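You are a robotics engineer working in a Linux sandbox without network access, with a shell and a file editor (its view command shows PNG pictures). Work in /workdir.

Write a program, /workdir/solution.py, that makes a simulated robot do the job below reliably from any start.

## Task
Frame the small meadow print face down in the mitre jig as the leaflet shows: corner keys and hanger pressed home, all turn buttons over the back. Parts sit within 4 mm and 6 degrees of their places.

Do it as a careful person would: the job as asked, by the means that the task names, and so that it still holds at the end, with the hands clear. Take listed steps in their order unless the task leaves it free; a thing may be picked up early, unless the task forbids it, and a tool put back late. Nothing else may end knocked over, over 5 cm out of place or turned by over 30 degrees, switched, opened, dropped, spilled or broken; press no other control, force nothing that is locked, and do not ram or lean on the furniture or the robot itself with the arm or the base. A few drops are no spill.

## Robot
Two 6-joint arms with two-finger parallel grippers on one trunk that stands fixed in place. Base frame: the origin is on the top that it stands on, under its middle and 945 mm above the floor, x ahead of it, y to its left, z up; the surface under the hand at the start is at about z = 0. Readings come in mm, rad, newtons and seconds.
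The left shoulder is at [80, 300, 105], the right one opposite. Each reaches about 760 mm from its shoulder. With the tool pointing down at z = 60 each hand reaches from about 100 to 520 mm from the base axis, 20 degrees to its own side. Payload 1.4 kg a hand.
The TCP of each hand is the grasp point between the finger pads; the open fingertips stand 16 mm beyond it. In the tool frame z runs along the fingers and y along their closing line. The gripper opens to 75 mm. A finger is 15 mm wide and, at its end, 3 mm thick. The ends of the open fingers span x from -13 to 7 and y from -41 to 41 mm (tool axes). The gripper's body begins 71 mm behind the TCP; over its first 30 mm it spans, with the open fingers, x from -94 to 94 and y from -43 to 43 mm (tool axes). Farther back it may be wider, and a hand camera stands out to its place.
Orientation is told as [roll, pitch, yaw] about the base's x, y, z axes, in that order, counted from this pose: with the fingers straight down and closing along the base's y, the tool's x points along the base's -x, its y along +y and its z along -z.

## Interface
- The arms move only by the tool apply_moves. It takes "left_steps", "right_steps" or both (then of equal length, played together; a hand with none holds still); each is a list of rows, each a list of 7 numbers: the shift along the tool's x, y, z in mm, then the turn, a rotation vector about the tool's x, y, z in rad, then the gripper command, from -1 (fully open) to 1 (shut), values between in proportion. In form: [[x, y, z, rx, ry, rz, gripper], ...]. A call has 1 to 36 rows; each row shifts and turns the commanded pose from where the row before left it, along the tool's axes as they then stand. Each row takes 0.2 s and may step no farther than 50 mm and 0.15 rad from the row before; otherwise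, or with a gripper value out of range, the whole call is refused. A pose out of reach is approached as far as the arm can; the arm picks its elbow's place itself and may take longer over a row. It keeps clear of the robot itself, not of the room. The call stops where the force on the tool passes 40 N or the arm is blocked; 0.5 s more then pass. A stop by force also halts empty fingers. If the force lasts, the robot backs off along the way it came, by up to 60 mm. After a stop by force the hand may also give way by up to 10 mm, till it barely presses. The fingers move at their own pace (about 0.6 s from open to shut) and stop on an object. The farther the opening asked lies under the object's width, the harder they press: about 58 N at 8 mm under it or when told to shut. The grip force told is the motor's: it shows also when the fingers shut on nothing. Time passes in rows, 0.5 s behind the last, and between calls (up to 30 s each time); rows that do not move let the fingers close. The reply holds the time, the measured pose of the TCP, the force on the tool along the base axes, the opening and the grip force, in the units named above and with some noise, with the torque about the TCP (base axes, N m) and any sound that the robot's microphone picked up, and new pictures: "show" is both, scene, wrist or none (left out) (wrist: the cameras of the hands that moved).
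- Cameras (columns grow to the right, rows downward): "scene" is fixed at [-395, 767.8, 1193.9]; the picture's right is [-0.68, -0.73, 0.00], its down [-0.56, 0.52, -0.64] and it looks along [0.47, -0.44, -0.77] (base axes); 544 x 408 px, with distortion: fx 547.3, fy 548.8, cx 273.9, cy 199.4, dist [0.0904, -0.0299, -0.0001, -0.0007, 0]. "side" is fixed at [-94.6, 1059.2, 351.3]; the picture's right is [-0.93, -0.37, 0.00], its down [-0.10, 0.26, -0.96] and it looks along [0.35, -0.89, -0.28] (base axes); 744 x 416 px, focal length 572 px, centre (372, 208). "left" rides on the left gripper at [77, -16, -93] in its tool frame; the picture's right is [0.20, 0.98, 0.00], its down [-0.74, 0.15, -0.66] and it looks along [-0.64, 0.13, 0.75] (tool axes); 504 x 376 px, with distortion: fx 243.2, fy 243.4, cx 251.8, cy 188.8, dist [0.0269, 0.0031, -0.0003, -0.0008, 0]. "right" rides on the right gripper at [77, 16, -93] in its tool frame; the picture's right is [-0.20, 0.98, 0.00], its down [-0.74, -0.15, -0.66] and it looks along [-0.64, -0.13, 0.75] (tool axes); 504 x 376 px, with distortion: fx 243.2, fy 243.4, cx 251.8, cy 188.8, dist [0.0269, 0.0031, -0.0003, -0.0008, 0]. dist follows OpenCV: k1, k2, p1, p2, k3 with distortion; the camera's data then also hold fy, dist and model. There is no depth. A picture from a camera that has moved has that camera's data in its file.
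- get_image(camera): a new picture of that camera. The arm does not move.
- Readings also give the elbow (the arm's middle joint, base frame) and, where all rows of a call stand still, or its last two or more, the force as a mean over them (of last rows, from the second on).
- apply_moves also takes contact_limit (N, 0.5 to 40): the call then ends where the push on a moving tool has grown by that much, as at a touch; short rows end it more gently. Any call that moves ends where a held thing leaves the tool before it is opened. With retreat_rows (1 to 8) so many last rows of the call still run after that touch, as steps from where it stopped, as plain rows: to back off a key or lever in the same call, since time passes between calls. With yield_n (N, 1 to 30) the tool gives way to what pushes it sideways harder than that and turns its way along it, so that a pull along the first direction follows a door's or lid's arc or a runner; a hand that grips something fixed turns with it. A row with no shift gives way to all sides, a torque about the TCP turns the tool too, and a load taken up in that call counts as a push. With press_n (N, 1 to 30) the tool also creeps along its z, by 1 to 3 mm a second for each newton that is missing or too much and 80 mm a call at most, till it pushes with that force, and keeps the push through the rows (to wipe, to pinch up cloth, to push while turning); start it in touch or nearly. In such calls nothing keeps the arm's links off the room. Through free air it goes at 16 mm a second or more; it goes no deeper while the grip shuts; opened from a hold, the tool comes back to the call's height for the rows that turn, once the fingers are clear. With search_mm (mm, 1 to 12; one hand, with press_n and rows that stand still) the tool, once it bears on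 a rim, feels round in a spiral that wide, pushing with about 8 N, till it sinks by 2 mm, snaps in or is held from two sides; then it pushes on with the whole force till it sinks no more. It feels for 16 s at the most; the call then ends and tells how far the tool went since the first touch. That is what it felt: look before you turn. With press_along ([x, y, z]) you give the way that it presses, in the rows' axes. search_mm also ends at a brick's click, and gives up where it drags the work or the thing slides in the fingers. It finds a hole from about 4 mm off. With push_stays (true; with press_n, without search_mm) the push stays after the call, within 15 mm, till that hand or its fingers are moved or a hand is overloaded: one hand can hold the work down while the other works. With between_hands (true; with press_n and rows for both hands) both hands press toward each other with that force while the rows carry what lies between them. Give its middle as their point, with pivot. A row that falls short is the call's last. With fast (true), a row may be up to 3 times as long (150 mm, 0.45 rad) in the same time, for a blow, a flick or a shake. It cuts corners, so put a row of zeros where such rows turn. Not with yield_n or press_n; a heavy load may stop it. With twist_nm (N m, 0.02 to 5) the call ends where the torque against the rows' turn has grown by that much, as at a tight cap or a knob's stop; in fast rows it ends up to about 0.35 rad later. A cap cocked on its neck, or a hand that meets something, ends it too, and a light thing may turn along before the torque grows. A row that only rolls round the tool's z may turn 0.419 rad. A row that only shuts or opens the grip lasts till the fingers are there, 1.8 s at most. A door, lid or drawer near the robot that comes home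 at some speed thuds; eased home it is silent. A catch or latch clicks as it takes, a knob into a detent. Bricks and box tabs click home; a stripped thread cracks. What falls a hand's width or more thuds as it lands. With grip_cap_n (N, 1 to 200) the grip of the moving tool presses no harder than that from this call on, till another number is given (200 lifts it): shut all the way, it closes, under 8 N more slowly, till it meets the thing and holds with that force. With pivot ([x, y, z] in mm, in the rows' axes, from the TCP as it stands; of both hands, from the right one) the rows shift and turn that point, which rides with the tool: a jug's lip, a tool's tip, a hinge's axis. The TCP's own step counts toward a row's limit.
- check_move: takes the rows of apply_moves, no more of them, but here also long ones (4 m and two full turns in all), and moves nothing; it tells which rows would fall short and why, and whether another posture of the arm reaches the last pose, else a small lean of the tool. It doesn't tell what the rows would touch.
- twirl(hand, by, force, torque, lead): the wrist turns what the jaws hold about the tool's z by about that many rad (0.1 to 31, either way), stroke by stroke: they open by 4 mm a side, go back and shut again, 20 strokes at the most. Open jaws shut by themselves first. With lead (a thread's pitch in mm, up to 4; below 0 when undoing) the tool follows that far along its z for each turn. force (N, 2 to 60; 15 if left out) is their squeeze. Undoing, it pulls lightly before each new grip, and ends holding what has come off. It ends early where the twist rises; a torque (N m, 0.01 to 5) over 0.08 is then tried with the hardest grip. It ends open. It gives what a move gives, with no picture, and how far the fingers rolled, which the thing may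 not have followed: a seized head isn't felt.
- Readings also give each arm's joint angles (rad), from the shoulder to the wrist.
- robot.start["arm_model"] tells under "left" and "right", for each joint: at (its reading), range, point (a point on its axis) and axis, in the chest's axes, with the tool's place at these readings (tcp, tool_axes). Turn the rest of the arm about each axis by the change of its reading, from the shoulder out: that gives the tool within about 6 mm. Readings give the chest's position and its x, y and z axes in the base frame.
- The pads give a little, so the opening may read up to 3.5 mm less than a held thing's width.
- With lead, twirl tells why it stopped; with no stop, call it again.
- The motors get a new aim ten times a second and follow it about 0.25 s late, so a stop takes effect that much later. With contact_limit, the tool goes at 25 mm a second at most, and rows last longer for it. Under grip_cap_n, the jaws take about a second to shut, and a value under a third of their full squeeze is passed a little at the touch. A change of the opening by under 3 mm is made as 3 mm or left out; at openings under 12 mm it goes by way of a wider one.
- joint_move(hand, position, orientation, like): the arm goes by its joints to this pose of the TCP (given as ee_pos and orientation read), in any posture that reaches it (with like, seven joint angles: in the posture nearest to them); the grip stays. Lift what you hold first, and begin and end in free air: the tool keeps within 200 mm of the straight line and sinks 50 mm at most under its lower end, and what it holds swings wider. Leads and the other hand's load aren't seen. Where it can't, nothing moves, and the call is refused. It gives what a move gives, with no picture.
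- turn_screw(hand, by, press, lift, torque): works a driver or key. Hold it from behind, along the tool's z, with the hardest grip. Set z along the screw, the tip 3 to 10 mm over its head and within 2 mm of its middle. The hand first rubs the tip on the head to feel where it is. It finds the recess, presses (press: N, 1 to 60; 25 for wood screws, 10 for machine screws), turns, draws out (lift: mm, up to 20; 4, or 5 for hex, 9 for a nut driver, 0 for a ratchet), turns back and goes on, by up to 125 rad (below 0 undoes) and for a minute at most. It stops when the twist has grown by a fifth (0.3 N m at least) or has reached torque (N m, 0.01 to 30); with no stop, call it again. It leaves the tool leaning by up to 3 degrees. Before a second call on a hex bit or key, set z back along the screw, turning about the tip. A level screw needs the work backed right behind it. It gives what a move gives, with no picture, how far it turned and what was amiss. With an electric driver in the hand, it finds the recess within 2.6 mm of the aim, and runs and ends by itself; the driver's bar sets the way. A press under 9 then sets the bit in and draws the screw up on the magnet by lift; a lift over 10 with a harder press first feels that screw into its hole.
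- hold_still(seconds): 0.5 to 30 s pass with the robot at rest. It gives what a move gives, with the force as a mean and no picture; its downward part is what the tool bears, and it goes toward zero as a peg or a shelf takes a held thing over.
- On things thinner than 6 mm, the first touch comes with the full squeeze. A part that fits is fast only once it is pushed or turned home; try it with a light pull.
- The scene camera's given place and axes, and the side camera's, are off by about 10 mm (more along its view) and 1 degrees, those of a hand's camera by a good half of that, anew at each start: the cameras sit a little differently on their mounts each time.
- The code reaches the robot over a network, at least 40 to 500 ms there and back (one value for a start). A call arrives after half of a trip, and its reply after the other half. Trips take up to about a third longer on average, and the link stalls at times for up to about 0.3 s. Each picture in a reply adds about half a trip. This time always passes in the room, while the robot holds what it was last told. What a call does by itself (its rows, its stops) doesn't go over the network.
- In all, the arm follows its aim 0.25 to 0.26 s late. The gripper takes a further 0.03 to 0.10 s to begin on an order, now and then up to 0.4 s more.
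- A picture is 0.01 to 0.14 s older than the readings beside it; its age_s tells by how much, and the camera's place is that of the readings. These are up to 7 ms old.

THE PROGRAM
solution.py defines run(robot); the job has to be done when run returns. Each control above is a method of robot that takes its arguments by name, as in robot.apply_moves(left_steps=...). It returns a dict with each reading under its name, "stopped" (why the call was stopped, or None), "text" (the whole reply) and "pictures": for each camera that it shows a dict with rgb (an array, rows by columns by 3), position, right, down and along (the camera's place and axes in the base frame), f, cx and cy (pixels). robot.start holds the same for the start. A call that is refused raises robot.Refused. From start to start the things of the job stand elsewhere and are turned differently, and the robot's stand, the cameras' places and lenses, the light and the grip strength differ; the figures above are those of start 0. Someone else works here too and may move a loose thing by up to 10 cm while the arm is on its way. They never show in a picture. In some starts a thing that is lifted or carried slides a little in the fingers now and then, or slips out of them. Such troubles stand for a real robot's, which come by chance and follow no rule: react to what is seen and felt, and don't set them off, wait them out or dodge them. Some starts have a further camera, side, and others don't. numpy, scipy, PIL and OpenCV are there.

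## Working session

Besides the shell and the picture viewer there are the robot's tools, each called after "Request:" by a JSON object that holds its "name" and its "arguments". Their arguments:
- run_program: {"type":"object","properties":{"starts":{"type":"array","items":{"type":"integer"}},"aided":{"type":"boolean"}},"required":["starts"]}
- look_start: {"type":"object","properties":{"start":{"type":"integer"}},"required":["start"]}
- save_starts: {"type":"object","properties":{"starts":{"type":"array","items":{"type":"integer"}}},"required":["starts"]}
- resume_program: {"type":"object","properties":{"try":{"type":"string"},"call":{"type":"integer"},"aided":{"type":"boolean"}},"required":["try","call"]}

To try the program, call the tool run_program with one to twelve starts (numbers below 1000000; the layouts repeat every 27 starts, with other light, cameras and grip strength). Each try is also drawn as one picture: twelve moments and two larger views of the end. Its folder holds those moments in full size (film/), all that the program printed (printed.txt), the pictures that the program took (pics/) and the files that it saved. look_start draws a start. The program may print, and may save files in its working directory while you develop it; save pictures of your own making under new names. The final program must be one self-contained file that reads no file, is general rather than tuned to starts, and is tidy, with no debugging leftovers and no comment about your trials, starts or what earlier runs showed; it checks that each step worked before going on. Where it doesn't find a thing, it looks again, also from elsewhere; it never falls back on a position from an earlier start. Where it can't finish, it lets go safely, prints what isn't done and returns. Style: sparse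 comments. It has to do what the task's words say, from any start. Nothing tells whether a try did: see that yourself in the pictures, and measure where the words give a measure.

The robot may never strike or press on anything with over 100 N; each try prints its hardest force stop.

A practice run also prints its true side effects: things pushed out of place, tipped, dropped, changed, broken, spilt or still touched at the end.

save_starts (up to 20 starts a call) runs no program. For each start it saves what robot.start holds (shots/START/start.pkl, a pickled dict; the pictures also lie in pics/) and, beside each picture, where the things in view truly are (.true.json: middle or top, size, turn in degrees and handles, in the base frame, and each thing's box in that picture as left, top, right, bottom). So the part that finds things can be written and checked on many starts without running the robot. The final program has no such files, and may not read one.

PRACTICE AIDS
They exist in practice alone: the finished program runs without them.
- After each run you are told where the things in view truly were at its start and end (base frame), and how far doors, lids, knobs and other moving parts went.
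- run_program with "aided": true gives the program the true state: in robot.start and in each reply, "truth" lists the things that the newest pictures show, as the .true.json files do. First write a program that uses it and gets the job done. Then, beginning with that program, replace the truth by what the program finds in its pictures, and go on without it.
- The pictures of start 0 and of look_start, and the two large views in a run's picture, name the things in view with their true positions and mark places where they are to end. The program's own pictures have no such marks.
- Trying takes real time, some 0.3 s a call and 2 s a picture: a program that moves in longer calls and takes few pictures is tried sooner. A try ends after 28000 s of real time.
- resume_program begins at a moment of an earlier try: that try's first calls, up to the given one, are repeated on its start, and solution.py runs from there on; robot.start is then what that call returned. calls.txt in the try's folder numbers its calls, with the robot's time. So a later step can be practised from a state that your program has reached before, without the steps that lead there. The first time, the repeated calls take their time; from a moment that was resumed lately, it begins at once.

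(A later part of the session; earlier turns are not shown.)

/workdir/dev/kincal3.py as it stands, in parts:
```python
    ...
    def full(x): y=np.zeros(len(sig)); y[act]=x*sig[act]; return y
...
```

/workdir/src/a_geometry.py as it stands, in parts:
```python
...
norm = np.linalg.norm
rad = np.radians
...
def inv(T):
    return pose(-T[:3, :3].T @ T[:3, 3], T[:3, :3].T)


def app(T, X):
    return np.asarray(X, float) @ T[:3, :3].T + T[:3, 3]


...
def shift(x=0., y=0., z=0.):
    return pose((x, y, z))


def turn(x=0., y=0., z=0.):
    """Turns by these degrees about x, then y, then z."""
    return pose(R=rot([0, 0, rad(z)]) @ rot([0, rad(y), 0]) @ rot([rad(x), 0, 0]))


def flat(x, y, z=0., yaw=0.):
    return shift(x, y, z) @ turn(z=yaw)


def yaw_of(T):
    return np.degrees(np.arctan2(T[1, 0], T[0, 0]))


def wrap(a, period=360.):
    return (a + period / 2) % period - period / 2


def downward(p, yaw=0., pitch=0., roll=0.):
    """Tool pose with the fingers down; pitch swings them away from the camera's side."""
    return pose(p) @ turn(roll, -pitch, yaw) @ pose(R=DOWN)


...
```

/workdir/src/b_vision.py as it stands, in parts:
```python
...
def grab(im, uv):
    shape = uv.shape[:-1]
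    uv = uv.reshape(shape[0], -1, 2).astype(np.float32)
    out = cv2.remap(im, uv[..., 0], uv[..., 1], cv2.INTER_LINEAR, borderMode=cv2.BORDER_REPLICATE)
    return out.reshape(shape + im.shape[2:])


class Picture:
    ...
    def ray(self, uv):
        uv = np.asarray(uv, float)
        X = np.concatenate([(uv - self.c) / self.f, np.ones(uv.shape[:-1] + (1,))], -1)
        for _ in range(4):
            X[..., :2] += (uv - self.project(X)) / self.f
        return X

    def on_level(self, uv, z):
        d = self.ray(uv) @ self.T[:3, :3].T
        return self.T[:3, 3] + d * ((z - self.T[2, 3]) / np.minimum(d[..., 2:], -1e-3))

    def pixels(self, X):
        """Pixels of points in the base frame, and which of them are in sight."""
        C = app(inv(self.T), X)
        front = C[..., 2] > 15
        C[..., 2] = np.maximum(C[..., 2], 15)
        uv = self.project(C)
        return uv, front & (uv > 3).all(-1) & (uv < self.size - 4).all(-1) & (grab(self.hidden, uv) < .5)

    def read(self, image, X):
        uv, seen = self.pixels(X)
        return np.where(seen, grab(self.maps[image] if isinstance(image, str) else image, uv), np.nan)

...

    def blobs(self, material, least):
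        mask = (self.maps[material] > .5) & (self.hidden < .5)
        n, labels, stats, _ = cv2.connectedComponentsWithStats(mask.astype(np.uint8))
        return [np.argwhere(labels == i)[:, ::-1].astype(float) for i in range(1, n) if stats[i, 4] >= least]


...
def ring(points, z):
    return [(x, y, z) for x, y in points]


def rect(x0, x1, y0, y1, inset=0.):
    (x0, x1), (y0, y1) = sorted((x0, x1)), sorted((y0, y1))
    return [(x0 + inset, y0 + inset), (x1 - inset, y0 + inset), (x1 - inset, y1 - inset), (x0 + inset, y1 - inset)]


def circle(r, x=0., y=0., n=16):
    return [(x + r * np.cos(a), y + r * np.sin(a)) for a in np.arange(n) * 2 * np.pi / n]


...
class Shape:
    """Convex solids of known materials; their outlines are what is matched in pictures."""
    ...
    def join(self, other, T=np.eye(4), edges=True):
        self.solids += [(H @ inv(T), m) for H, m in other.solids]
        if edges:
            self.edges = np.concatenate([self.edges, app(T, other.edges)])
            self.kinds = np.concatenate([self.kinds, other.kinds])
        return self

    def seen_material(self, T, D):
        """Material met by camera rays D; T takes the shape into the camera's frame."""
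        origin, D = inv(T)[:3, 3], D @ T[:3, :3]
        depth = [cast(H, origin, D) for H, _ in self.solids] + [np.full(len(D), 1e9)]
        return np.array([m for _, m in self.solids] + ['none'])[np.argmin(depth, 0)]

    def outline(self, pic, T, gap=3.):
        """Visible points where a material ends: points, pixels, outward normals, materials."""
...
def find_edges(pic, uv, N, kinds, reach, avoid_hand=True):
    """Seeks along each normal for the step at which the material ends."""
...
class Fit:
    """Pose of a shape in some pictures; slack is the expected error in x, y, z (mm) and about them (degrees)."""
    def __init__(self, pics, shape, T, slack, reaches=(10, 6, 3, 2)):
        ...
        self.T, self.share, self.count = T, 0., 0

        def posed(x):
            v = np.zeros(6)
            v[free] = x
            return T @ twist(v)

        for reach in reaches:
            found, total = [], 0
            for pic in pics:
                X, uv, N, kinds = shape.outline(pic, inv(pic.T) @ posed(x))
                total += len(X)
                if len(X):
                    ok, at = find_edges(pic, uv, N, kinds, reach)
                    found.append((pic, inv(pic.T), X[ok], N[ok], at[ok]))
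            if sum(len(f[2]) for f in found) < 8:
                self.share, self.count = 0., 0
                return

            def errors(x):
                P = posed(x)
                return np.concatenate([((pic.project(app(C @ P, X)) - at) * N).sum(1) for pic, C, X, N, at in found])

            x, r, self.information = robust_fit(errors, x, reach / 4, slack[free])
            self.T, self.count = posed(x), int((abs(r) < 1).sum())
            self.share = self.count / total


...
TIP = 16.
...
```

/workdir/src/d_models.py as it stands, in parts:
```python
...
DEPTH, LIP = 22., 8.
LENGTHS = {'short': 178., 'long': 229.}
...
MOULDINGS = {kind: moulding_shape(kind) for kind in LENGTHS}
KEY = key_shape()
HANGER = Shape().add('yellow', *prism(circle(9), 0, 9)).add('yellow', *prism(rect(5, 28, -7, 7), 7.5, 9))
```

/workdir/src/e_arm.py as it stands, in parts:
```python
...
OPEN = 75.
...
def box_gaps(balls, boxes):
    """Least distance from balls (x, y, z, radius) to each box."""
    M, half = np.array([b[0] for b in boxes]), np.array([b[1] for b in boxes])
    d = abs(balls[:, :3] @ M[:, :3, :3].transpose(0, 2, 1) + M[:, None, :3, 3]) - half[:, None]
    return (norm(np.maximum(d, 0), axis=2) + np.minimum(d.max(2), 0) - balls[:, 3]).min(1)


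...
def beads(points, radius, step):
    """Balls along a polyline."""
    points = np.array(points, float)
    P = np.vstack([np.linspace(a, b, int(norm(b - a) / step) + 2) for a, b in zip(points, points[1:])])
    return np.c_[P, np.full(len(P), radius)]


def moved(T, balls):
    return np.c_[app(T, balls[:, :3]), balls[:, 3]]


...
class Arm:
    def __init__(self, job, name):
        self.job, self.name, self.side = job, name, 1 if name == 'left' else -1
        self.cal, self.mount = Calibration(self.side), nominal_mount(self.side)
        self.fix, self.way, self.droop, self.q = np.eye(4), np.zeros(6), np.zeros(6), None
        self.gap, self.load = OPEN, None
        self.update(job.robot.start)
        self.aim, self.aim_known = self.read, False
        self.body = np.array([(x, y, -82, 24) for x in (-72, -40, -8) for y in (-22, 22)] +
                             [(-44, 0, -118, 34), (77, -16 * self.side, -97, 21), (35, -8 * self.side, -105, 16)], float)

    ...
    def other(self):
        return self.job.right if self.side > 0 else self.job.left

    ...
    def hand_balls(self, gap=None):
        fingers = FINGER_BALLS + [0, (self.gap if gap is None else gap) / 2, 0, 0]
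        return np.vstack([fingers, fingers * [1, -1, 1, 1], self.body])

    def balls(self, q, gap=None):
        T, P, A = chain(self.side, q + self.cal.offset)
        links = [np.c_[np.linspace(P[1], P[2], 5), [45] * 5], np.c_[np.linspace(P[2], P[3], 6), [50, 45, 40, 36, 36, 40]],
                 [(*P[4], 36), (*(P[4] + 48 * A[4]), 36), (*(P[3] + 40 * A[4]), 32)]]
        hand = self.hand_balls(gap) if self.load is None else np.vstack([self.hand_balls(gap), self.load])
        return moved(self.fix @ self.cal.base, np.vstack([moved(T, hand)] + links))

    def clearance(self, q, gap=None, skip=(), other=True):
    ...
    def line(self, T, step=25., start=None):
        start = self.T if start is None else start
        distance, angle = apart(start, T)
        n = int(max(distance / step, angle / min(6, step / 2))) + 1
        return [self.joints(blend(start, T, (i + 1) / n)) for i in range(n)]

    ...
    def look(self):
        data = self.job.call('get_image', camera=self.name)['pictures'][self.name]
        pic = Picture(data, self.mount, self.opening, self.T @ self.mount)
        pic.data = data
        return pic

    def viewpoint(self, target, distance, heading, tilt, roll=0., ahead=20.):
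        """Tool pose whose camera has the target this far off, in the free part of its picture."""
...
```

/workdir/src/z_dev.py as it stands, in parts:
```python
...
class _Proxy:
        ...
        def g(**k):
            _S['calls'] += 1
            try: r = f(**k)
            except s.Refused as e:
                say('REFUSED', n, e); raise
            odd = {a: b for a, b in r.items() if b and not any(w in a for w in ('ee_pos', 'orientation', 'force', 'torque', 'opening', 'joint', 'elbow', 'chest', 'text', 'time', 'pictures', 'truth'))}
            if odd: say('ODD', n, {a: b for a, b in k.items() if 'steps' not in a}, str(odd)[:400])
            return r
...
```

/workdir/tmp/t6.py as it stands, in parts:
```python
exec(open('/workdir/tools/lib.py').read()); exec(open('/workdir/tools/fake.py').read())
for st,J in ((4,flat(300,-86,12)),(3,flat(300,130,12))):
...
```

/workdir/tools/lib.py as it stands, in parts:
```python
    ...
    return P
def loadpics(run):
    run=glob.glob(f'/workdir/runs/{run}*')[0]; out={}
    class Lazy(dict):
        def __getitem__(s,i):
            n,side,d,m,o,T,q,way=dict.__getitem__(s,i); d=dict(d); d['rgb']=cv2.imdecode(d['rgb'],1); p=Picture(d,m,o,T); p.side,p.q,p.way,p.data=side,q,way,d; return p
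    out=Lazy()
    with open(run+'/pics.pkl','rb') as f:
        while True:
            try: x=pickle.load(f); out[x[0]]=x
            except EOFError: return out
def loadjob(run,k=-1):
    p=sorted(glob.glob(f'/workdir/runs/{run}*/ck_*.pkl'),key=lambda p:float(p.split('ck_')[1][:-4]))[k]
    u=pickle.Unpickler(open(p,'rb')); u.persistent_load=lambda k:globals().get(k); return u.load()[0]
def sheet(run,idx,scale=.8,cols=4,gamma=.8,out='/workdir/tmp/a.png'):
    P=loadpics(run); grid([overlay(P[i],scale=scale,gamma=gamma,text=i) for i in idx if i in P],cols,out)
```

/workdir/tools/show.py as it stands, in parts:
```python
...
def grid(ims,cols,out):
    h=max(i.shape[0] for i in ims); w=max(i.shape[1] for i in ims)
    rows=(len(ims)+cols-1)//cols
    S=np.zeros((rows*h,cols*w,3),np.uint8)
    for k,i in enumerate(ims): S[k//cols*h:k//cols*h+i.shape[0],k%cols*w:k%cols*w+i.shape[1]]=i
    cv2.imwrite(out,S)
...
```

```bash
cd /workdir; python - <<'E'
import re
s=open('tools/lib.py').read()
s=s.replace("run=glob.glob(f'/workdir/runs/{run}*')[0]; out={}","run=rundir(run); out={}")
s=s.replace("glob.glob(f'/workdir/runs/{run}*/ck_*.pkl')","glob.glob(rundir(run)+'/ck_*.pkl')")
s=s.replace("def loadpics(run):","def rundir(run):\n    import os\n    return f'/workdir/runs/{run}' if os.path.isdir(f'/workdir/runs/{run}') else sorted(glob.glob(f'/workdir/runs/{run}*'))[0]\ndef loadpics(run):")
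open('tools/lib.py','w').write(s)
E
cat dev/x1.py; cat tools/fake.py tools/show.py; rm -f tmp/a.png; python -c "
exec(open('tools/lib.py').read())
sheet('008_start1',range(21,34))"; cat runs/008_start1/log.txt | tail -30
```

```text
def body(job):
    job.calibrate()
    say('jig', job.jig[:3, 3], yaw_of(job.jig))
    for a in job.arms: say(a.name, 'mount', tw(inv(nominal_mount(a.side)) @ a.mount), 'x', a.cal.x)
    checkpoint(job, 'calibrated')
    for t in [(200,150),(420,250),(420,430),(380,600),(200,600),(230,420)]:
        try: job.left.view((*t, 0), 290)
        except Failed as e: say(t, e)
    job.left.park()
    for t in [(180,-60),(230,-200),(420,-250),(420,-450),(330,-600),(180,-560),(220,-400)]:
        try: job.right.view((*t, 0), 290)
        except Failed as e: say(t, e)
    job.right.park()
    A = job.left; rng = np.random.default_rng(1); rec = []
    A.travel(job.jig @ downward((0, 60, 90), -40))
    base = A.q
    for d in (.002, .004, .008, .016, .04):
        for n in (1, 4):
            for k in range(10):
                q0 = A.q; sg = np.where(rng.random(6) < .5 + np.clip((base - q0) * 6, -.5, .5), 1, -1); goal = q0 + d * sg
                A.follow([q0 + (goal - q0) * (i + 1) / n for i in range(n)])
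                rec.append((d, n, q0, goal, A.q, joints_for(A.side, A.aim)))
    pickle.dump(rec, open('fr.pkl', 'wb'))
def run(robot): dev_run(robot, Station, body)
class Fake:
    """Ideal robot for checking the planning code offline."""
    class Refused(Exception): pass
    def __init__(s,start=4):
        s.start=pickle.load(open(f'/workdir/shots/{start}/start.pkl','rb')); s.r=dict(s.start); s.n=0
        s.T={c:pose(s.start[c+'_ee_pos'],Rotation.from_euler('xyz',s.start[c+'_orientation']).as_matrix()@DOWN) for c in('left','right')}
    def rep(s):
        for c,T in s.T.items(): s.r[c+'_ee_pos']=T[:3,3].tolist(); s.r[c+'_orientation']=Rotation.from_matrix(T[:3,:3]@DOWN).as_euler('xyz').tolist()
        return dict(s.r)
    def apply_moves(s,**k):
        for c in s.T:
            for row in k.get(c+'_steps',[]):
                assert norm(row[:3])<=50 and norm(row[3:6])<=.15; s.T[c]=s.T[c]@twist(row[:6]); s.n+=1; s.r[c+'_opening']=(1-row[6])*37.5
        return s.rep()
    def joint_move(s,**k): return s.rep()
    def get_image(s,camera): return s.rep()
import pickle,cv2,numpy as np,sys
def grid(ims,cols,out):
    h=max(i.shape[0] for i in ims); w=max(i.shape[1] for i in ims)
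    rows=(len(ims)+cols-1)//cols
    S=np.zeros((rows*h,cols*w,3),np.uint8)
    for k,i in enumerate(ims): S[k//cols*h:k//cols*h+i.shape[0],k%cols*w:k%cols*w+i.shape[1]]=i
    cv2.imwrite(out,S)
def show(run,idx,crop=None,scale=1.,cols=3,out='/workdir/tmp/a.png',gamma=1.):
    L=pickle.load(open(f'/workdir/runs/{run}/log.pkl','rb')); ims=[]
    for i in idx:
        for c,p in L[i].get('pictures',{}).items():
            im=p['rgb'][:,:,::-1]
            if crop: im=im[crop[1]:crop[3],crop[0]:crop[2]]
            im=(255*(im/255.)**gamma).astype(np.uint8)
            im=cv2.resize(im[::-1,::-1],None,fx=scale,fy=scale,interpolation=cv2.INTER_CUBIC)
            cv2.putText(im,str(i),(5,20),0,.7,(0,0,255),2); ims.append(im)
    grid(ims,cols,out)
[69 p20] jig [300.48 -84.93  12.  ] -0.07
[69 p20] left mount [ 1.04 -8.88  0.04 -0.18  0.2  -0.06] x [-0.25 -0.03  0.07  0.49  0.7  -0.7   0.    0.36 -0.12  0.07 -0.36  0.02  0.07  0.15 -0.08  0.02 -0.44  0.08 -0.01  0.31 -0.3  -0.01 -1.51 -0.    0.05  0.1   0.11 -0.02
 -0.55 -0.06]
[69 p20] right mount [ 4.84 -1.95 -3.63  0.17  0.22  0.39] x [-0.1   0.04 -0.27 -0.43  0.16 -2.33  0.   -0.31 -0.05  0.68 -0.14  0.03 -0.42 -0.39 -0.5   0.11 -0.67 -0.58  0.01 -0.33 -0.53 -0.17 -1.61 -0.    0.3  -0.51  0.53  1.18
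 -0.22  0.09]
[69 p20] CHECKPOINT calibrated t 126.9
[213 p33] END real 181.32 cpu 21.19
```

View /workdir/tmp/a.png

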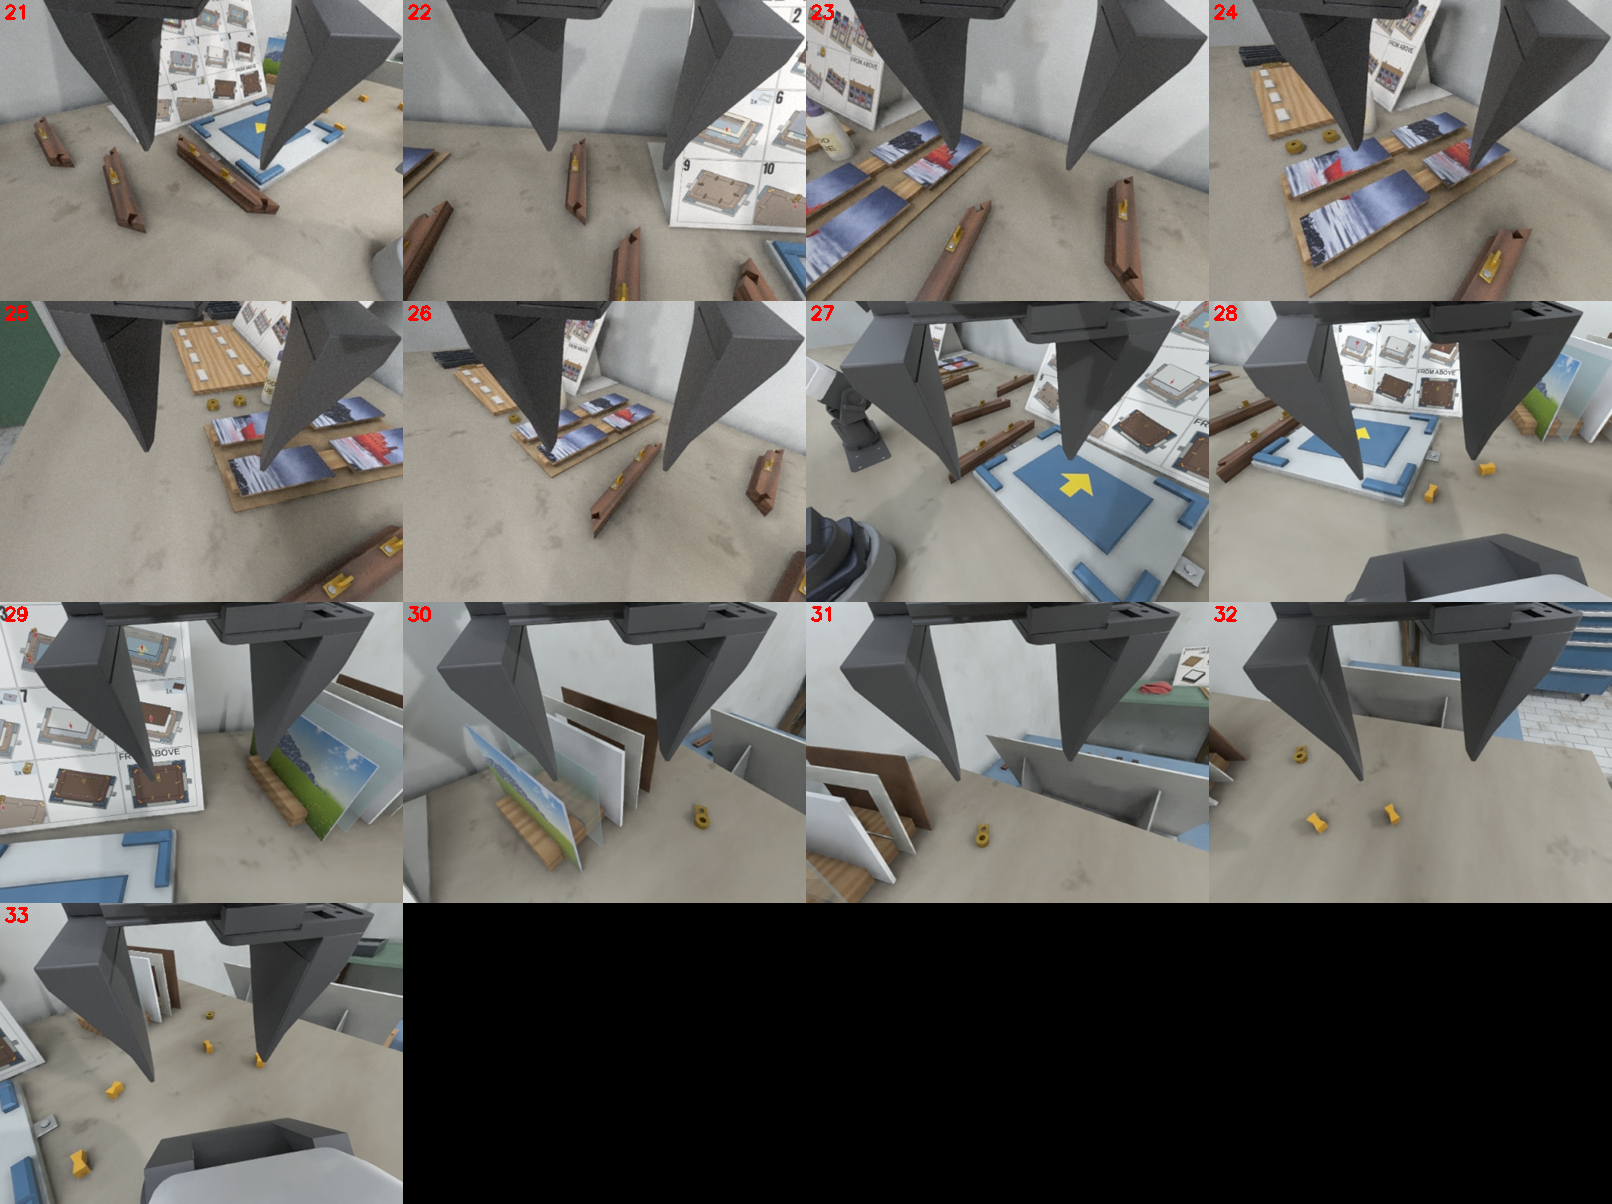

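```bash
cd /workdir; ls shots/1 shots/1/pics; python - <<'E'
import json,glob
t=json.load(open(glob.glob('shots/1/pics/*scene.true.json')[0]))
for x in (t if isinstance(t,list) else t['things']): print(x)
E
ls runs/008_start1; cat runs/008_start1/printed.txt | head
```

```text
shots/1:
pics
start.pkl

shots/1/pics:
000_left.json
000_left.png
000_left.true.json
000_right.json
000_right.png
000_right.true.json
000_scene.json
000_scene.png
000_scene.true.json
000_side.json
000_side.png
000_side.true.json
{'name': 'long walnut moulding', 'centre': [264.0, 86.0, 11.0], 'size': [229.0, 30.0, 22.0], 'yaw': 8.0, 'tilt': 0, 'foot_top_z': [0.0, 22.0], 'box': [174, 146, 233, 195]}
{'name': 'short walnut moulding', 'centre': [497.0, 304.0, 11.0], 'size': [178.0, 30.0, 22.0], 'yaw': 8.0, 'tilt': 0, 'foot_top_z': [0.0, 22.0], 'box': [204, 83, 243, 115]}
{'name': 'long walnut moulding', 'centre': [309.0, 456.0, 11.0], 'size': [229.0, 30.0, 22.0], 'yaw': 13.0, 'tilt': 0, 'foot_top_z': [0.0, 22.0], 'box': [122, 78, 175, 120]}
{'name': 'short walnut moulding', 'centre': [319.0, 229.0, 11.0], 'size': [178.0, 30.0, 22.0], 'yaw': -5.0, 'tilt': 0, 'foot_top_z': [0.0, 22.0], 'box': [165, 120, 216, 150]}
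{'name': 'acrylic glazing', 'centre': [478.0, -410.0, 70.0], 'size': [178.0, 127.0, 2.0], 'yaw': 15.0, 'tilt': 90, 'foot_top_z': [6.0, 133.0], 'box': [369, 183, 403, 230]}
{'name': 'window mount', 'centre': [496.0, -479.0, 70.0], 'size': [178.0, 127.0, 2.0], 'yaw': 15.0, 'tilt': 90, 'foot_top_z': [6.0, 133.0], 'box': [399, 194, 430, 240]}
{'name': 'small meadow print', 'centre': [468.0, -375.0, 70.0], 'size': [178.0, 127.0, 2.0], 'yaw': 15.0, 'tilt': 90, 'foot_top_z': [6.0, 133.0], 'box': [355, 177, 390, 226]}
{'name': 'foam filler sheet', 'centre': [487.0, -446.0, 70.0], 'size': [178.0, 127.0, 5.0], 'yaw': 15.0, 'tilt': 90, 'foot_top_z': [6.0, 133.0], 'box': [381, 189, 417, 255]}
{'name': 'hardboard back', 'centre': [506.0, -517.0, 70.0], 'size': [178.0, 127.0, 9.0], 'yaw': 15.0, 'tilt': 90, 'foot_top_z': [6.0, 133.0], 'box': [415, 202, 444, 253]}
{'name': 'dovetail key', 'centre': [177.0, -503.0, 8.0], 'size': [22.0, 22.0, 16.0], 'yaw': 178.0, 'tilt': 0, 'foot_top_z': [0.0, 16.0], 'box': [315, 324, 324, 332]}
{'name': 'dovetail key', 'centre': [217.0, -246.0, 8.0], 'size': [22.0, 22.0, 16.0], 'yaw': 38.0, 'tilt': 0, 'foot_top_z': [0.0, 16.0]}
{'name': 'dovetail key', 'centre': [262.0, -472.0, 8.0], 'size': [22.0, 22.0, 16.0], 'yaw': 22.0, 'tilt': 0, 'foot_top_z': [0.0, 16.0], 'box': [332, 294, 341, 303]}
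{'name': 'dovetail key', 'centre': [285.0, -312.0, 8.0], 'size': [22.0, 22.0, 16.0], 'yaw': 165.0, 'tilt': 0, 'foot_top_z': [0.0, 16.0], 'box': [294, 246, 303, 255]}
{'name': 'press-on hanger', 'centre': [350.0, -568.0, 5.0], 'size': [18.0, 37.0, 9.0], 'yaw': -145.0, 'tilt': 0, 'foot_top_z': [0.0, 9.0]}
{'name': 'sixth turn button', 'centre': [329.0, 230.0, 26.0], 'handles': [[333.0, 230.0, 30.0]], 'moves': 'turns', 'axis': [0.0, 0.0, 1.0], 'pivot': [319.0, 231.0, 23.0], 'now': 0.0, 'shut_open': [0.0, 110.0], 'box': [186, 124, 194, 131]}
{'name': 'third turn button', 'centre': [507.0, 307.0, 26.0], 'handles': [[511.0, 308.0, 30.0]], 'moves': 'turns', 'axis': [0.0, 0.0, 1.0], 'pivot': [497.0, 306.0, 23.0], 'now': 0.0, 'shut_open': [0.0, 110.0], 'box': [219, 88, 225, 94]}
calls.txt
ck_126.9.pkl
film
film.png
fr.pkl
log.txt
pics
pics.pkl
printed.txt
solution.py
```

View /workdir/start0/pics/000_scene.png

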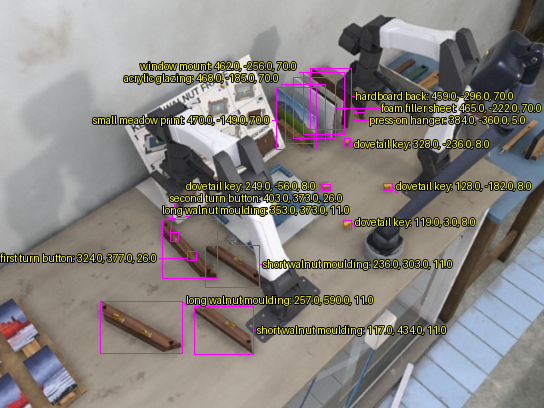

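```bash
cd /workdir; cat >> tools/lib.py <<'E'
def truth(start):
    out=[]
    for f in glob.glob(f'/workdir/shots/{start if start<30 else start%27}/pics/*.true.json'):
        t=json.load(open(f))
        for x in (t if isinstance(t,list) else t['things']):
            k=x.get('centre')
            if not any(y['name']==x['name'] and y.get('centre')==k for y in out): out.append(x)
    return out
E
rm -f tmp/a.png; python - <<'E'
exec(open('tools/lib.py').read())
ims=[]
for s in range(27):
    if s==22: continue
    im=np.full((230,470,3),255,np.uint8); px=lambda x,y:(int((700-y)/3),int((660-x)/3))
    for sd in (1,-1): cv2.circle(im,px(60,300*sd),20,(150,150,150),1)
    cv2.circle(im,px(0,0),20,(150,150,150),1)
    for t in truth(s):
        if 'size' not in t:
            if 'pivot' in t: cv2.circle(im,px(*t['pivot'][:2]),2,(0,200,255),-1)
            continue
        a,b=t['size'][:2]; 
        if t['tilt']==90: b=3
        T=flat(*t['centre'],t['yaw']); P=app(T,ring(rect(-a/2,a/2,-b/2,b/2),0))
        col=(0,0,200) if 'mould' in t['name'] else (0,160,220) if 'key' in t['name'] else (200,0,200) if 'hanger' in t['name'] else (200,100,0)
        cv2.polylines(im,[np.array([px(*p[:2]) for p in P])],True,col,1)
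        if 'mould' in t['name']: cv2.line(im,px(*t['centre'][:2]),px(*app(T,(0,35,0))[:2]),col,1)
    cv2.putText(im,str(s),(4,18),0,.6,(0,0,0),2); cv2.rectangle(im,(0,0),(469,229),(0,0,0),1); ims.append(im)
grid(ims,4,'tmp/a.png')
E
```

```text
(no output)
```

View /workdir/tmp/a.png

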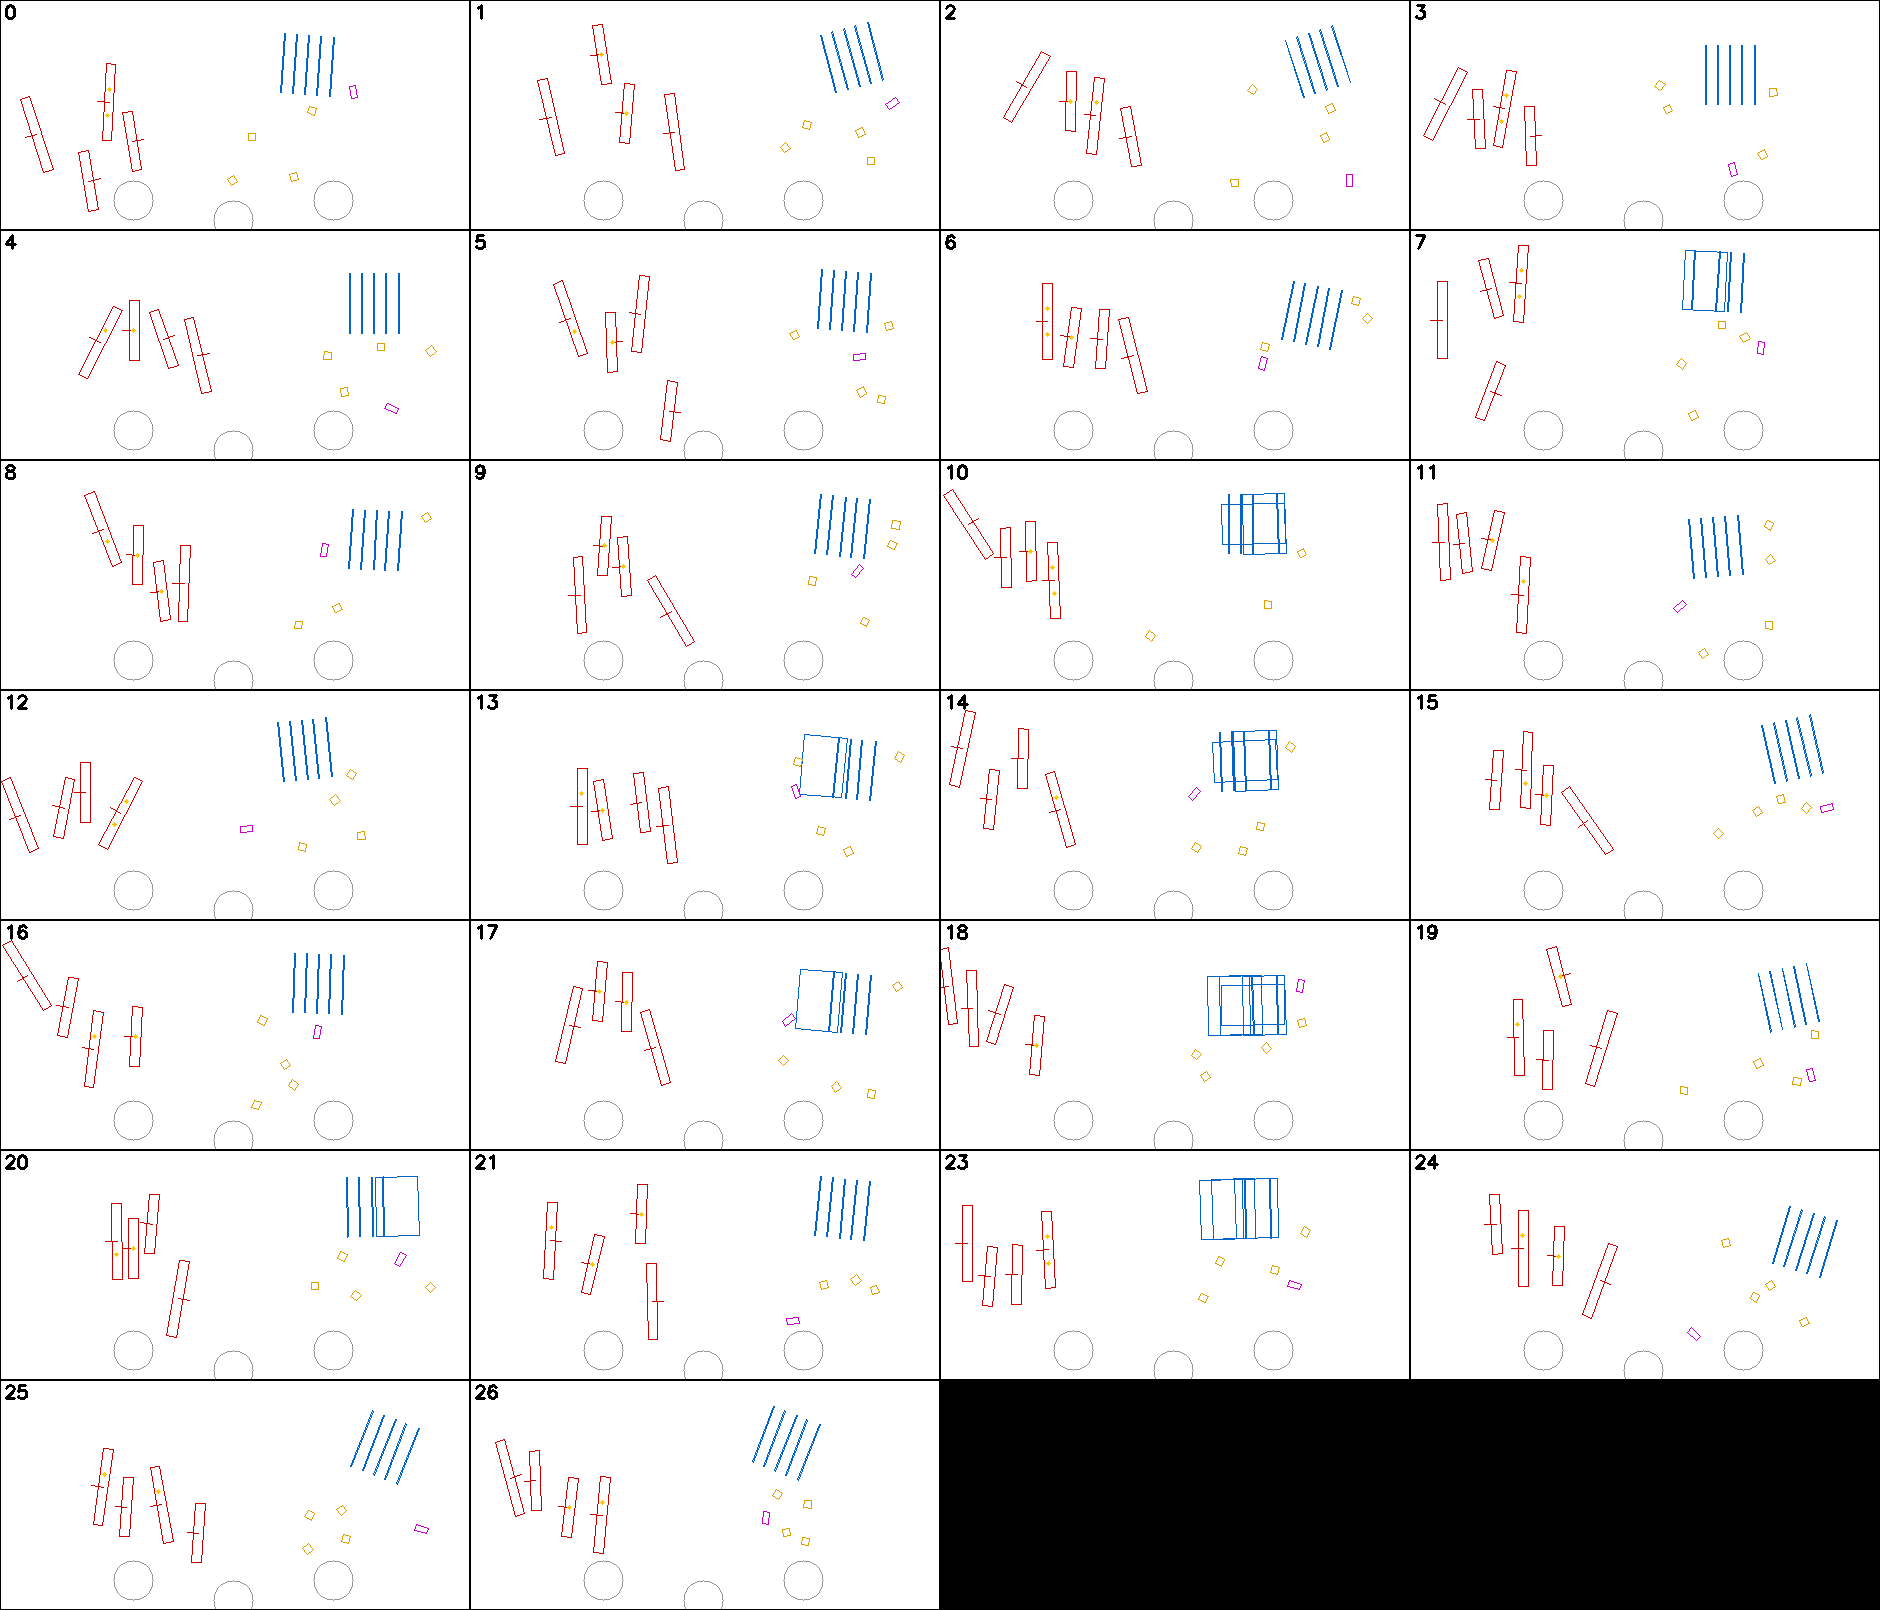

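```bash
cd /workdir; python - <<'E'
s=open('src/b_vision.py').read()
s=s.replace('''    def blobs(self, material, least):''','''    def hide(self, balls):
        """Leaves out what these balls (x, y, z, radius) cover."""
        D = self.ray(np.stack(np.meshgrid(np.arange(2, self.size[0], 4), np.arange(2, self.size[1], 4)), -1))
        C = app(inv(self.T), balls[:, :3])
        covered = D @ C.T / norm(D, axis=2)[..., None] > np.sqrt(np.maximum((C * C).sum(1) - balls[:, 3] ** 2, 0))
        self.hidden = np.maximum(self.hidden, cv2.resize(covered.any(2).astype(np.float32), tuple(self.size)))

    def blobs(self, material, least):''')
s=s.replace('''    def seen_material(self, T, D):''','''    def among(self, T, others):
        """This shape at T, together with the solids of other (shape, pose) pairs that may hide it."""
        scene = Shape().join(self)
        for shape, at in others:
            scene.join(shape, inv(T) @ at, False)
        return scene

    def seen_material(self, T, D):''')
s=s.replace('''            found, total = [], 0
            for pic in pics:
                X, uv, N, kinds = shape.outline(pic, inv(pic.T) @ posed(x))
                total += len(X)
                if len(X):
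                    ok, at = find_edges(pic, uv, N, kinds, reach)
                    found.append((pic, inv(pic.T), X[ok], N[ok], at[ok]))
''','''            found, sought, met = [], [], []
            for pic in pics:
                X, uv, N, kinds = shape.outline(pic, inv(pic.T) @ posed(x))
                if len(X):
                    ok, at = find_edges(pic, uv, N, kinds, reach)
                    found.append((pic, inv(pic.T), X[ok], N[ok], at[ok]))
                    sought += list(kinds)
                    met += list(kinds[ok])
''')
s=s.replace('''            self.share = self.count / total
''','''            met = np.array(met)[abs(r) < 1]
            self.share = min([self.count / len(sought)] + [((met == k).sum() + 8) / sought.count(k) + .1 for k in set(sought)])
''')
open('src/b_vision.py','w').write(s)
s=open('src/e_arm.py').read()
s=s.replace('''        pic.data = data
        return pic
''','''        pic.data = data
        pic.hide(np.vstack([self.balls(self.q)[-14:], self.other.balls(self.other.q, loaded=False)]))
        return pic
''')
s=s.replace("def balls(self, q, gap=None):","def balls(self, q, gap=None, loaded=True):")
s=s.replace("hand = self.hand_balls(gap) if self.load is None else np.vstack([self.hand_balls(gap), self.load])",
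 "hand = self.hand_balls(gap)\n        if loaded and self.load:\n            hand = np.vstack([hand, moved(self.hold, self.load.kind.balls)])")
s=s.replace("self.gap, self.load = OPEN, None","self.gap, self.load, self.hold = OPEN, None, np.eye(4)")
open('src/e_arm.py','w').write(s)
E
cat > src/g_things.py <<'E'
# ---------------------------------------------------------------- finding the loose parts

class Kind:
    """A sort of part: its looks, its extent, and how it can be gripped."""

    def __init__(self, name, shape, extent, balls, width=0., grasps=(), turns=(0,)):
        self.name, self.shape, self.extent, self.balls = name, shape, extent, balls
        self.width, self.grasps, self.turns = width, grasps, turns


class Thing:
    def __init__(self, kind, T):
        self.kind, self.T, self.placed = kind, T, False

    def box(self):
        return box(self.T, *self.kind.extent)


def grasp(x, y, z, heading, pitch):
    """Tool pose on a part, with the fingers' lowest corner at height z."""
    return downward((x, y, z + 5.7 * abs(np.sin(rad(pitch)))), heading, pitch) @ shift(z=-TIP)


def moulding_kind(name):
    half = LENGTHS[name] / 2
    balls = np.vstack([beads([(14 - half, 0, 11), (half - 14, 0, 11)], 15, 14), beads([(3 - half, -12, 11), (half - 3, -12, 11)], 5, 60)])
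    grasps = [(abs(x) / 20 + abs(pitch) / 12, grasp(x, -3, 10.5, heading, pitch))
              for x in (0, 22, -22, 40, -40) for heading in (0, 180) for pitch in (0, 12, 25, 40, -10)]
    return Kind(name, MOULDINGS[name], (-half, half, -15, 15, 0, DEPTH), balls, 24., grasps)


KINDS = {name: moulding_kind(name) for name in LENGTHS}
KINDS['key'] = Kind('key', KEY, (-10, 10, -6, 6, 0, 16), beads([(-5, 0, 7), (5, 0, 7)], 7, 10), 20.,
                    [(abs(pitch) / 10, grasp(0, 0, 8, heading, pitch)) for heading in (90, -90) for pitch in (0, 10, 22, 35, -10)],
                    (0, 180))
KINDS['hanger'] = Kind('hanger', HANGER, (-9, 28, -9, 9, 0, 9), beads([(0, 0, 7), (20, 0, 7)], 8, 10), 18.,
                       [(abs(pitch) / 10 + abs(wrap(heading, 180)) / 15, grasp(0, 0, 2.5, heading, pitch))
                        for heading in (0, 180, 20, -20, 160, -160) for pitch in (0, 10, 22, 35, -10)])


def lying(T, level):
    return flat(T[0, 3], T[1, 3], level, yaw_of(T))


def spot_mouldings(pics, level=0., cell=2.5):
    """Mouldings in these pictures: a match of their footprints in a view from above, then of their outlines."""
    X, Y = np.meshgrid(np.arange(-40, 660, cell), np.arange(-720, 880, cell), indexing='ij')
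    total, count = np.zeros(X.shape), np.zeros(X.shape)
    for pic in pics:
        solid = np.maximum(pic.maps['wood'], pic.maps['yellow'])
        seen = np.minimum(*[pic.read(solid, np.stack([X, Y, X * 0 + level + z], -1)) for z in (3, 18)])
        weight = ~np.isnan(seen) / (1 + (np.hypot(X - pic.T[0, 3], Y - pic.T[1, 3]) / 200) ** 4)
        total, count = total + weight * np.nan_to_num(seen - .5), count + weight
    top = (total / (count + .01)).astype(np.float32)
    u, v = np.meshgrid(*[np.arange(-56, 57) * cell] * 2, indexing='ij')
    guesses = []
    for name, length in LENGTHS.items():
        scores = []
        for yaw in rad(np.arange(0, 180, 4)):
            along, across = abs(u * np.cos(yaw) + v * np.sin(yaw)) - length / 2, abs(v * np.cos(yaw) - u * np.sin(yaw))
            parts = (along < -20) & (across < 9), (along < -20) & (across > 18) & (across < 26), (along > 0) & (along < 18) & (across < 12)
            kernel = sum(w * part / part.sum() for w, part in zip((1.2, -.5, -.3), parts))
            scores.append(cv2.filter2D(top, -1, kernel.astype(np.float32), borderType=cv2.BORDER_CONSTANT))
        best, yaws = np.max(scores, 0), np.argmax(scores, 0) * 4.
        for i, j in np.argwhere((best > .42) & (best == cv2.dilate(best, np.ones((9, 9))))):
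            guesses.append((best[i, j], KINDS[name], flat(X[i, j], Y[i, j], level, yaws[i, j])))
    found = []
    for _, kind, T in sorted(guesses, key=lambda g: -g[0])[:24]:
        if any(box_gaps(np.array([[*app(T, (0, 0, 10)), 0]]), [thing.box()])[0] < 3 for thing in found):
            continue
        others = [(thing.kind.shape, thing.T) for thing in found]
        near = sorted((pic for pic in pics if pic.pixels(app(T, [(x, 0, 10) for x in (-80, -40, 0, 40, 80)]))[1].sum() > 1),
                      key=lambda pic: norm(pic.T[:3, 3] - T[:3, 3]))[:3]
        fit = max((Fit(near, kind.shape.among(S, others), S, [10, 5, 1, .5, .5, 4], (10, 6, 4, 2))
                   for S in (T @ shift(y=3), T @ turn(z=180) @ shift(y=3))), key=lambda fit: fit.share)
        if fit.share > .5 and fit.count > 60:
            found.append(Thing(kind, lying(fit.T, level)))
            found[-1].share = fit.share
    return found


def spot_small(pic, level=0., near=None, kinds=('key', 'hanger')):
    """Keys and hangers in a picture, by the silhouettes of its yellow patches."""
    found = []
    for blob in pic.blobs('yellow', 35):
        middle = pic.on_level(blob.mean(0), level + 7)
        distance = norm(middle - pic.T[:3, 3])
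        if distance > 430 or not 100 < len(blob) * (distance / pic.f[0]) ** 2 < 900 or (near is not None and norm(middle - near) > 130):
            continue
        r = int(30 * pic.f[0] / distance)
        uv = (blob.mean(0).round() + np.stack(np.meshgrid(*[np.arange(-r, r + 1, 1 + r // 25)] * 2), -1)).reshape(-1, 2)
        uv = uv[(uv >= 0).all(1) & (uv < pic.size).all(1)]
        uv = uv[grab(pic.hidden, uv) < .5]
        D, yellow = pic.ray(uv), grab(pic.maps['yellow'], uv)
        guesses = []
        for kind in map(KINDS.get, kinds):
            for yaw in range(0, 360 // len(kind.turns), 12):
                T = flat(middle[0], middle[1], level, yaw) @ shift(-np.mean(kind.extent[:2]) * .7)
                inside = kind.shape.seen_material(inv(pic.T) @ T, D) != 'none'
                guesses.append((np.minimum(inside, yellow).sum() / np.maximum(inside, yellow).sum(), kind, T))
        fits = [(Fit([pic], kind.shape, T, [4, 4, .5, .5, .5, 12], (5, 3, 2, 2)), kind)
                for overlap, kind, T in sorted(guesses, key=lambda g: -g[0])[:5] if overlap > .5]
        if fits:
            fit, kind = max(fits, key=lambda f: f[0].share)
            if fit.share > .6 and fit.count > 14:
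                found.append(Thing(kind, lying(fit.T, level)))
                found[-1].share = fit.share
    return found


E
cat >> tools/lib.py <<'E'
def rehide(p,job):
    a=job.left if p.side>0 else job.right
    for x in job.arms: x.load=None
    p.hide(a.balls(p.q)[-14:]); return p
def near_truth(t,start):
    c=app(t.T,(np.mean(t.kind.extent[:2]),0,0)); b=min((x for x in truth(start) if 'size' in x),key=lambda x:norm(np.array(x['centre'][:2])-c[:2]))
    return b['name'],(c[:2]-b['centre'][:2]).round(1),round(wrap(yaw_of(t.T)-b['yaw']),1)
E
python - <<'E'
exec(open('tools/lib.py').read())
for st in (1,4):
    P=loadpics(f'008_start{st}'); job=loadjob(f'008_start{st}'); n=max(P)
    pics=[rehide(P[i],job) for i in range(n-12,n+1)]
    t=time.time(); f=spot_mouldings([p for p in pics if p.side>0]); print('t',time.time()-t)
    for x in f: print(x.kind.name,x.T[:2,3],round(x.share,2),near_truth(x,st))
    for i,p in enumerate(pics):
        t=time.time()
        if p.side>0: print(i,[(x.kind.name,round(x.share,2),*near_truth(x,st)[1:]) for x in spot_mouldings([p])])
        for x in spot_small(p): print(i,x.kind.name,x.T[:2,3],round(x.share,2),near_truth(x,st),round(time.time()-t,2))
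E
```

```text
t 2.5885000228881836
long [264.37  85.11] 0.85 ('long walnut moulding', array([ 0.4, -0.9]), np.float64(-0.7))
short [318.97 229.1 ] 0.85 ('short walnut moulding', array([-0. ,  0.1]), np.float64(0.3))
short [497.36 303.91] 0.81 ('short walnut moulding', array([ 0.4, -0.1]), np.float64(-0.5))
long [309.57 455.71] 0.85 ('long walnut moulding', array([ 0.6, -0.3]), np.float64(-0.3))
0 [('long', np.float64(0.85), array([ 0.4, -0.9]), np.float64(-0.7)), ('short', 0.83, array([ 0.4, -0.6]), np.float64(-0.3)), ('short', 0.79, array([ 0.5, -1.4]), np.float64(-0.5))]
1 [('short', 0.82, array([-0.2, -0.1]), np.float64(-0.4)), ('short', 0.95, array([25.1,  6.6]), np.float64(-0.2)), ('short', 0.73, array([18.8, -0.9]), np.float64(-0.6))]
2 [('short', 0.92, array([ 1.1, -0.2]), np.float64(-0.4)), ('short', 0.77, array([39.7,  9. ]), np.float64(-0.5))]
3 [('short', 0.75, array([40.4,  8.9]), np.float64(-0.6))]
3 key [363.38 469.28] 0.8 ('long walnut moulding', array([54.4, 13.3]), np.float64(-0.9)) 1.84
4 []
4 key [286.16 450.54] 0.64 ('long walnut moulding', array([-22.8,  -5.5]), np.float64(-2.3)) 1.88
5 [('long', 0.71, array([1.7, 1. ]), np.float64(-0.5)), ('short', 0.81, array([-0.1, -0.1]), np.float64(-0.7))]
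7 key [ 216.4  -247.61] 0.91 ('dovetail key', array([-0.6, -1.6]), np.float64(-43.4)) 0.36
7 key [ 284.42 -313.48] 0.95 ('dovetail key', array([-0.6, -1.5]), np.float64(-50.7)) 0.36
9 hanger [ 344.29 -559.23] 0.77 ('press-on hanger', array([0.5, 1.6]), np.float64(95.7)) 0.15
10 hanger [ 344.73 -559.05] 0.69 ('press-on hanger', array([-0.6,  0.7]), np.float64(84.5)) 0.15
11 key [ 263.25 -472.88] 0.92 ('dovetail key', array([ 1.3, -0.9]), np.float64(134.0)) 0.36
11 key [ 178.09 -502.76] 0.9 ('dovetail key', array([1.1, 0.2]), np.float64(-46.6)) 0.36
11 hanger [ 345.69 -560.89] 0.67 ('press-on hanger', array([ 0.2, -1.2]), np.float64(83.6)) 0.36
12 key [ 216.46 -246.23] 0.97 ('dovetail key', array([-0.5, -0.2]), np.float64(-45.1)) 0.39
12 key [ 284.32 -312.24] 0.95 ('dovetail key', array([-0.7, -0.2]), np.float64(-50.6)) 0.39
t 2.9166676998138428
long [281.98 108.02] 0.68 ('long walnut moulding', array([-1.,  1.]), np.float64(-0.1))
long [322.46 398.15] 0.65 ('long walnut moulding', array([-0.5, -0.9]), np.float64(-0.5))
short [358.04 297.37] 0.8 ('short walnut moulding', array([-1. ,  0.4]), np.float64(-0.8))
short [331.94 209.41] 0.59 ('short walnut moulding', array([-1.1,  0.4]), np.float64(-0.4))
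0 [('short', np.float64(0.57), array([-23.7,  -5. ]), np.float64(-0.4)), ('short', 0.64, array([0.7, 0.2]), np.float64(-0.4))]
1 [('short', 0.59, array([2. , 2.3]), np.float64(-1.6)), ('long', 0.53, array([-26.2,  -8.1]), np.float64(-0.8)), ('short', 0.71, array([38.1,  9.7]), np.float64(-0.3))]
1 key [380.96 302.5 ] 0.63 ('short walnut moulding', array([22. ,  5.5]), np.float64(174.0)) 2.57
2 [('short', np.float64(0.56), array([ 22.8, -12.7]), np.float64(-0.6)), ('short', 0.93, array([ 0.7, -0.8]), np.float64(-0.5))]
3 []
4 []
5 [('long', np.float64(0.72), array([1.6, 0.5]), np.float64(-0.7)), ('short', 0.92, array([0.7, 0.5]), np.float64(-0.6))]
6 key [ 283.48 -282.31] 1.0 ('dovetail key', array([0.5, 0.7]), np.float64(-46.1)) 0.16
7 key [ 308.08 -441.67] 0.9 ('dovetail key', array([-0.9,  1.3]), np.float64(-43.2)) 0.36
7 key [ 282.44 -282.45] 1.0 ('dovetail key', array([-0.6,  0.6]), np.float64(-45.1)) 0.36
9 key [ 299.16 -592.85] 1.0 ('dovetail key', array([2.2, 0.2]), np.float64(134.4)) 0.13
10 key [ 300.06 -595.09] 0.96 ('dovetail key', array([ 3.1, -2.1]), np.float64(135.0)) 0.12
11 hanger [ 130.66 -469.42] 0.74 ('press-on hanger', array([ 2.5, -2.9]), np.float64(87.8)) 0.27
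11 key [ 312.56 -445.65] 1.0 ('dovetail key', array([ 3.6, -2.7]), np.float64(-45.9)) 0.27
12 key [ 176.83 -335.01] 1.0 ('dovetail key', array([ 2.8, -1. ]), np.float64(-45.1)) 0.64
12 key [ 286.18 -283.85] 1.0 ('dovetail key', array([ 3.2, -0.8]), np.float64(-45.3)) 0.64
12 hanger [ 130.85 -466.76] 0.76 ('press-on hanger', array([ 2.4, -0.1]), np.float64(86.0)) 0.64
12 key [ 312.81 -444.7 ] 1.0 ('dovetail key', array([ 3.8, -1.7]), np.float64(-49.2)) 0.64
```

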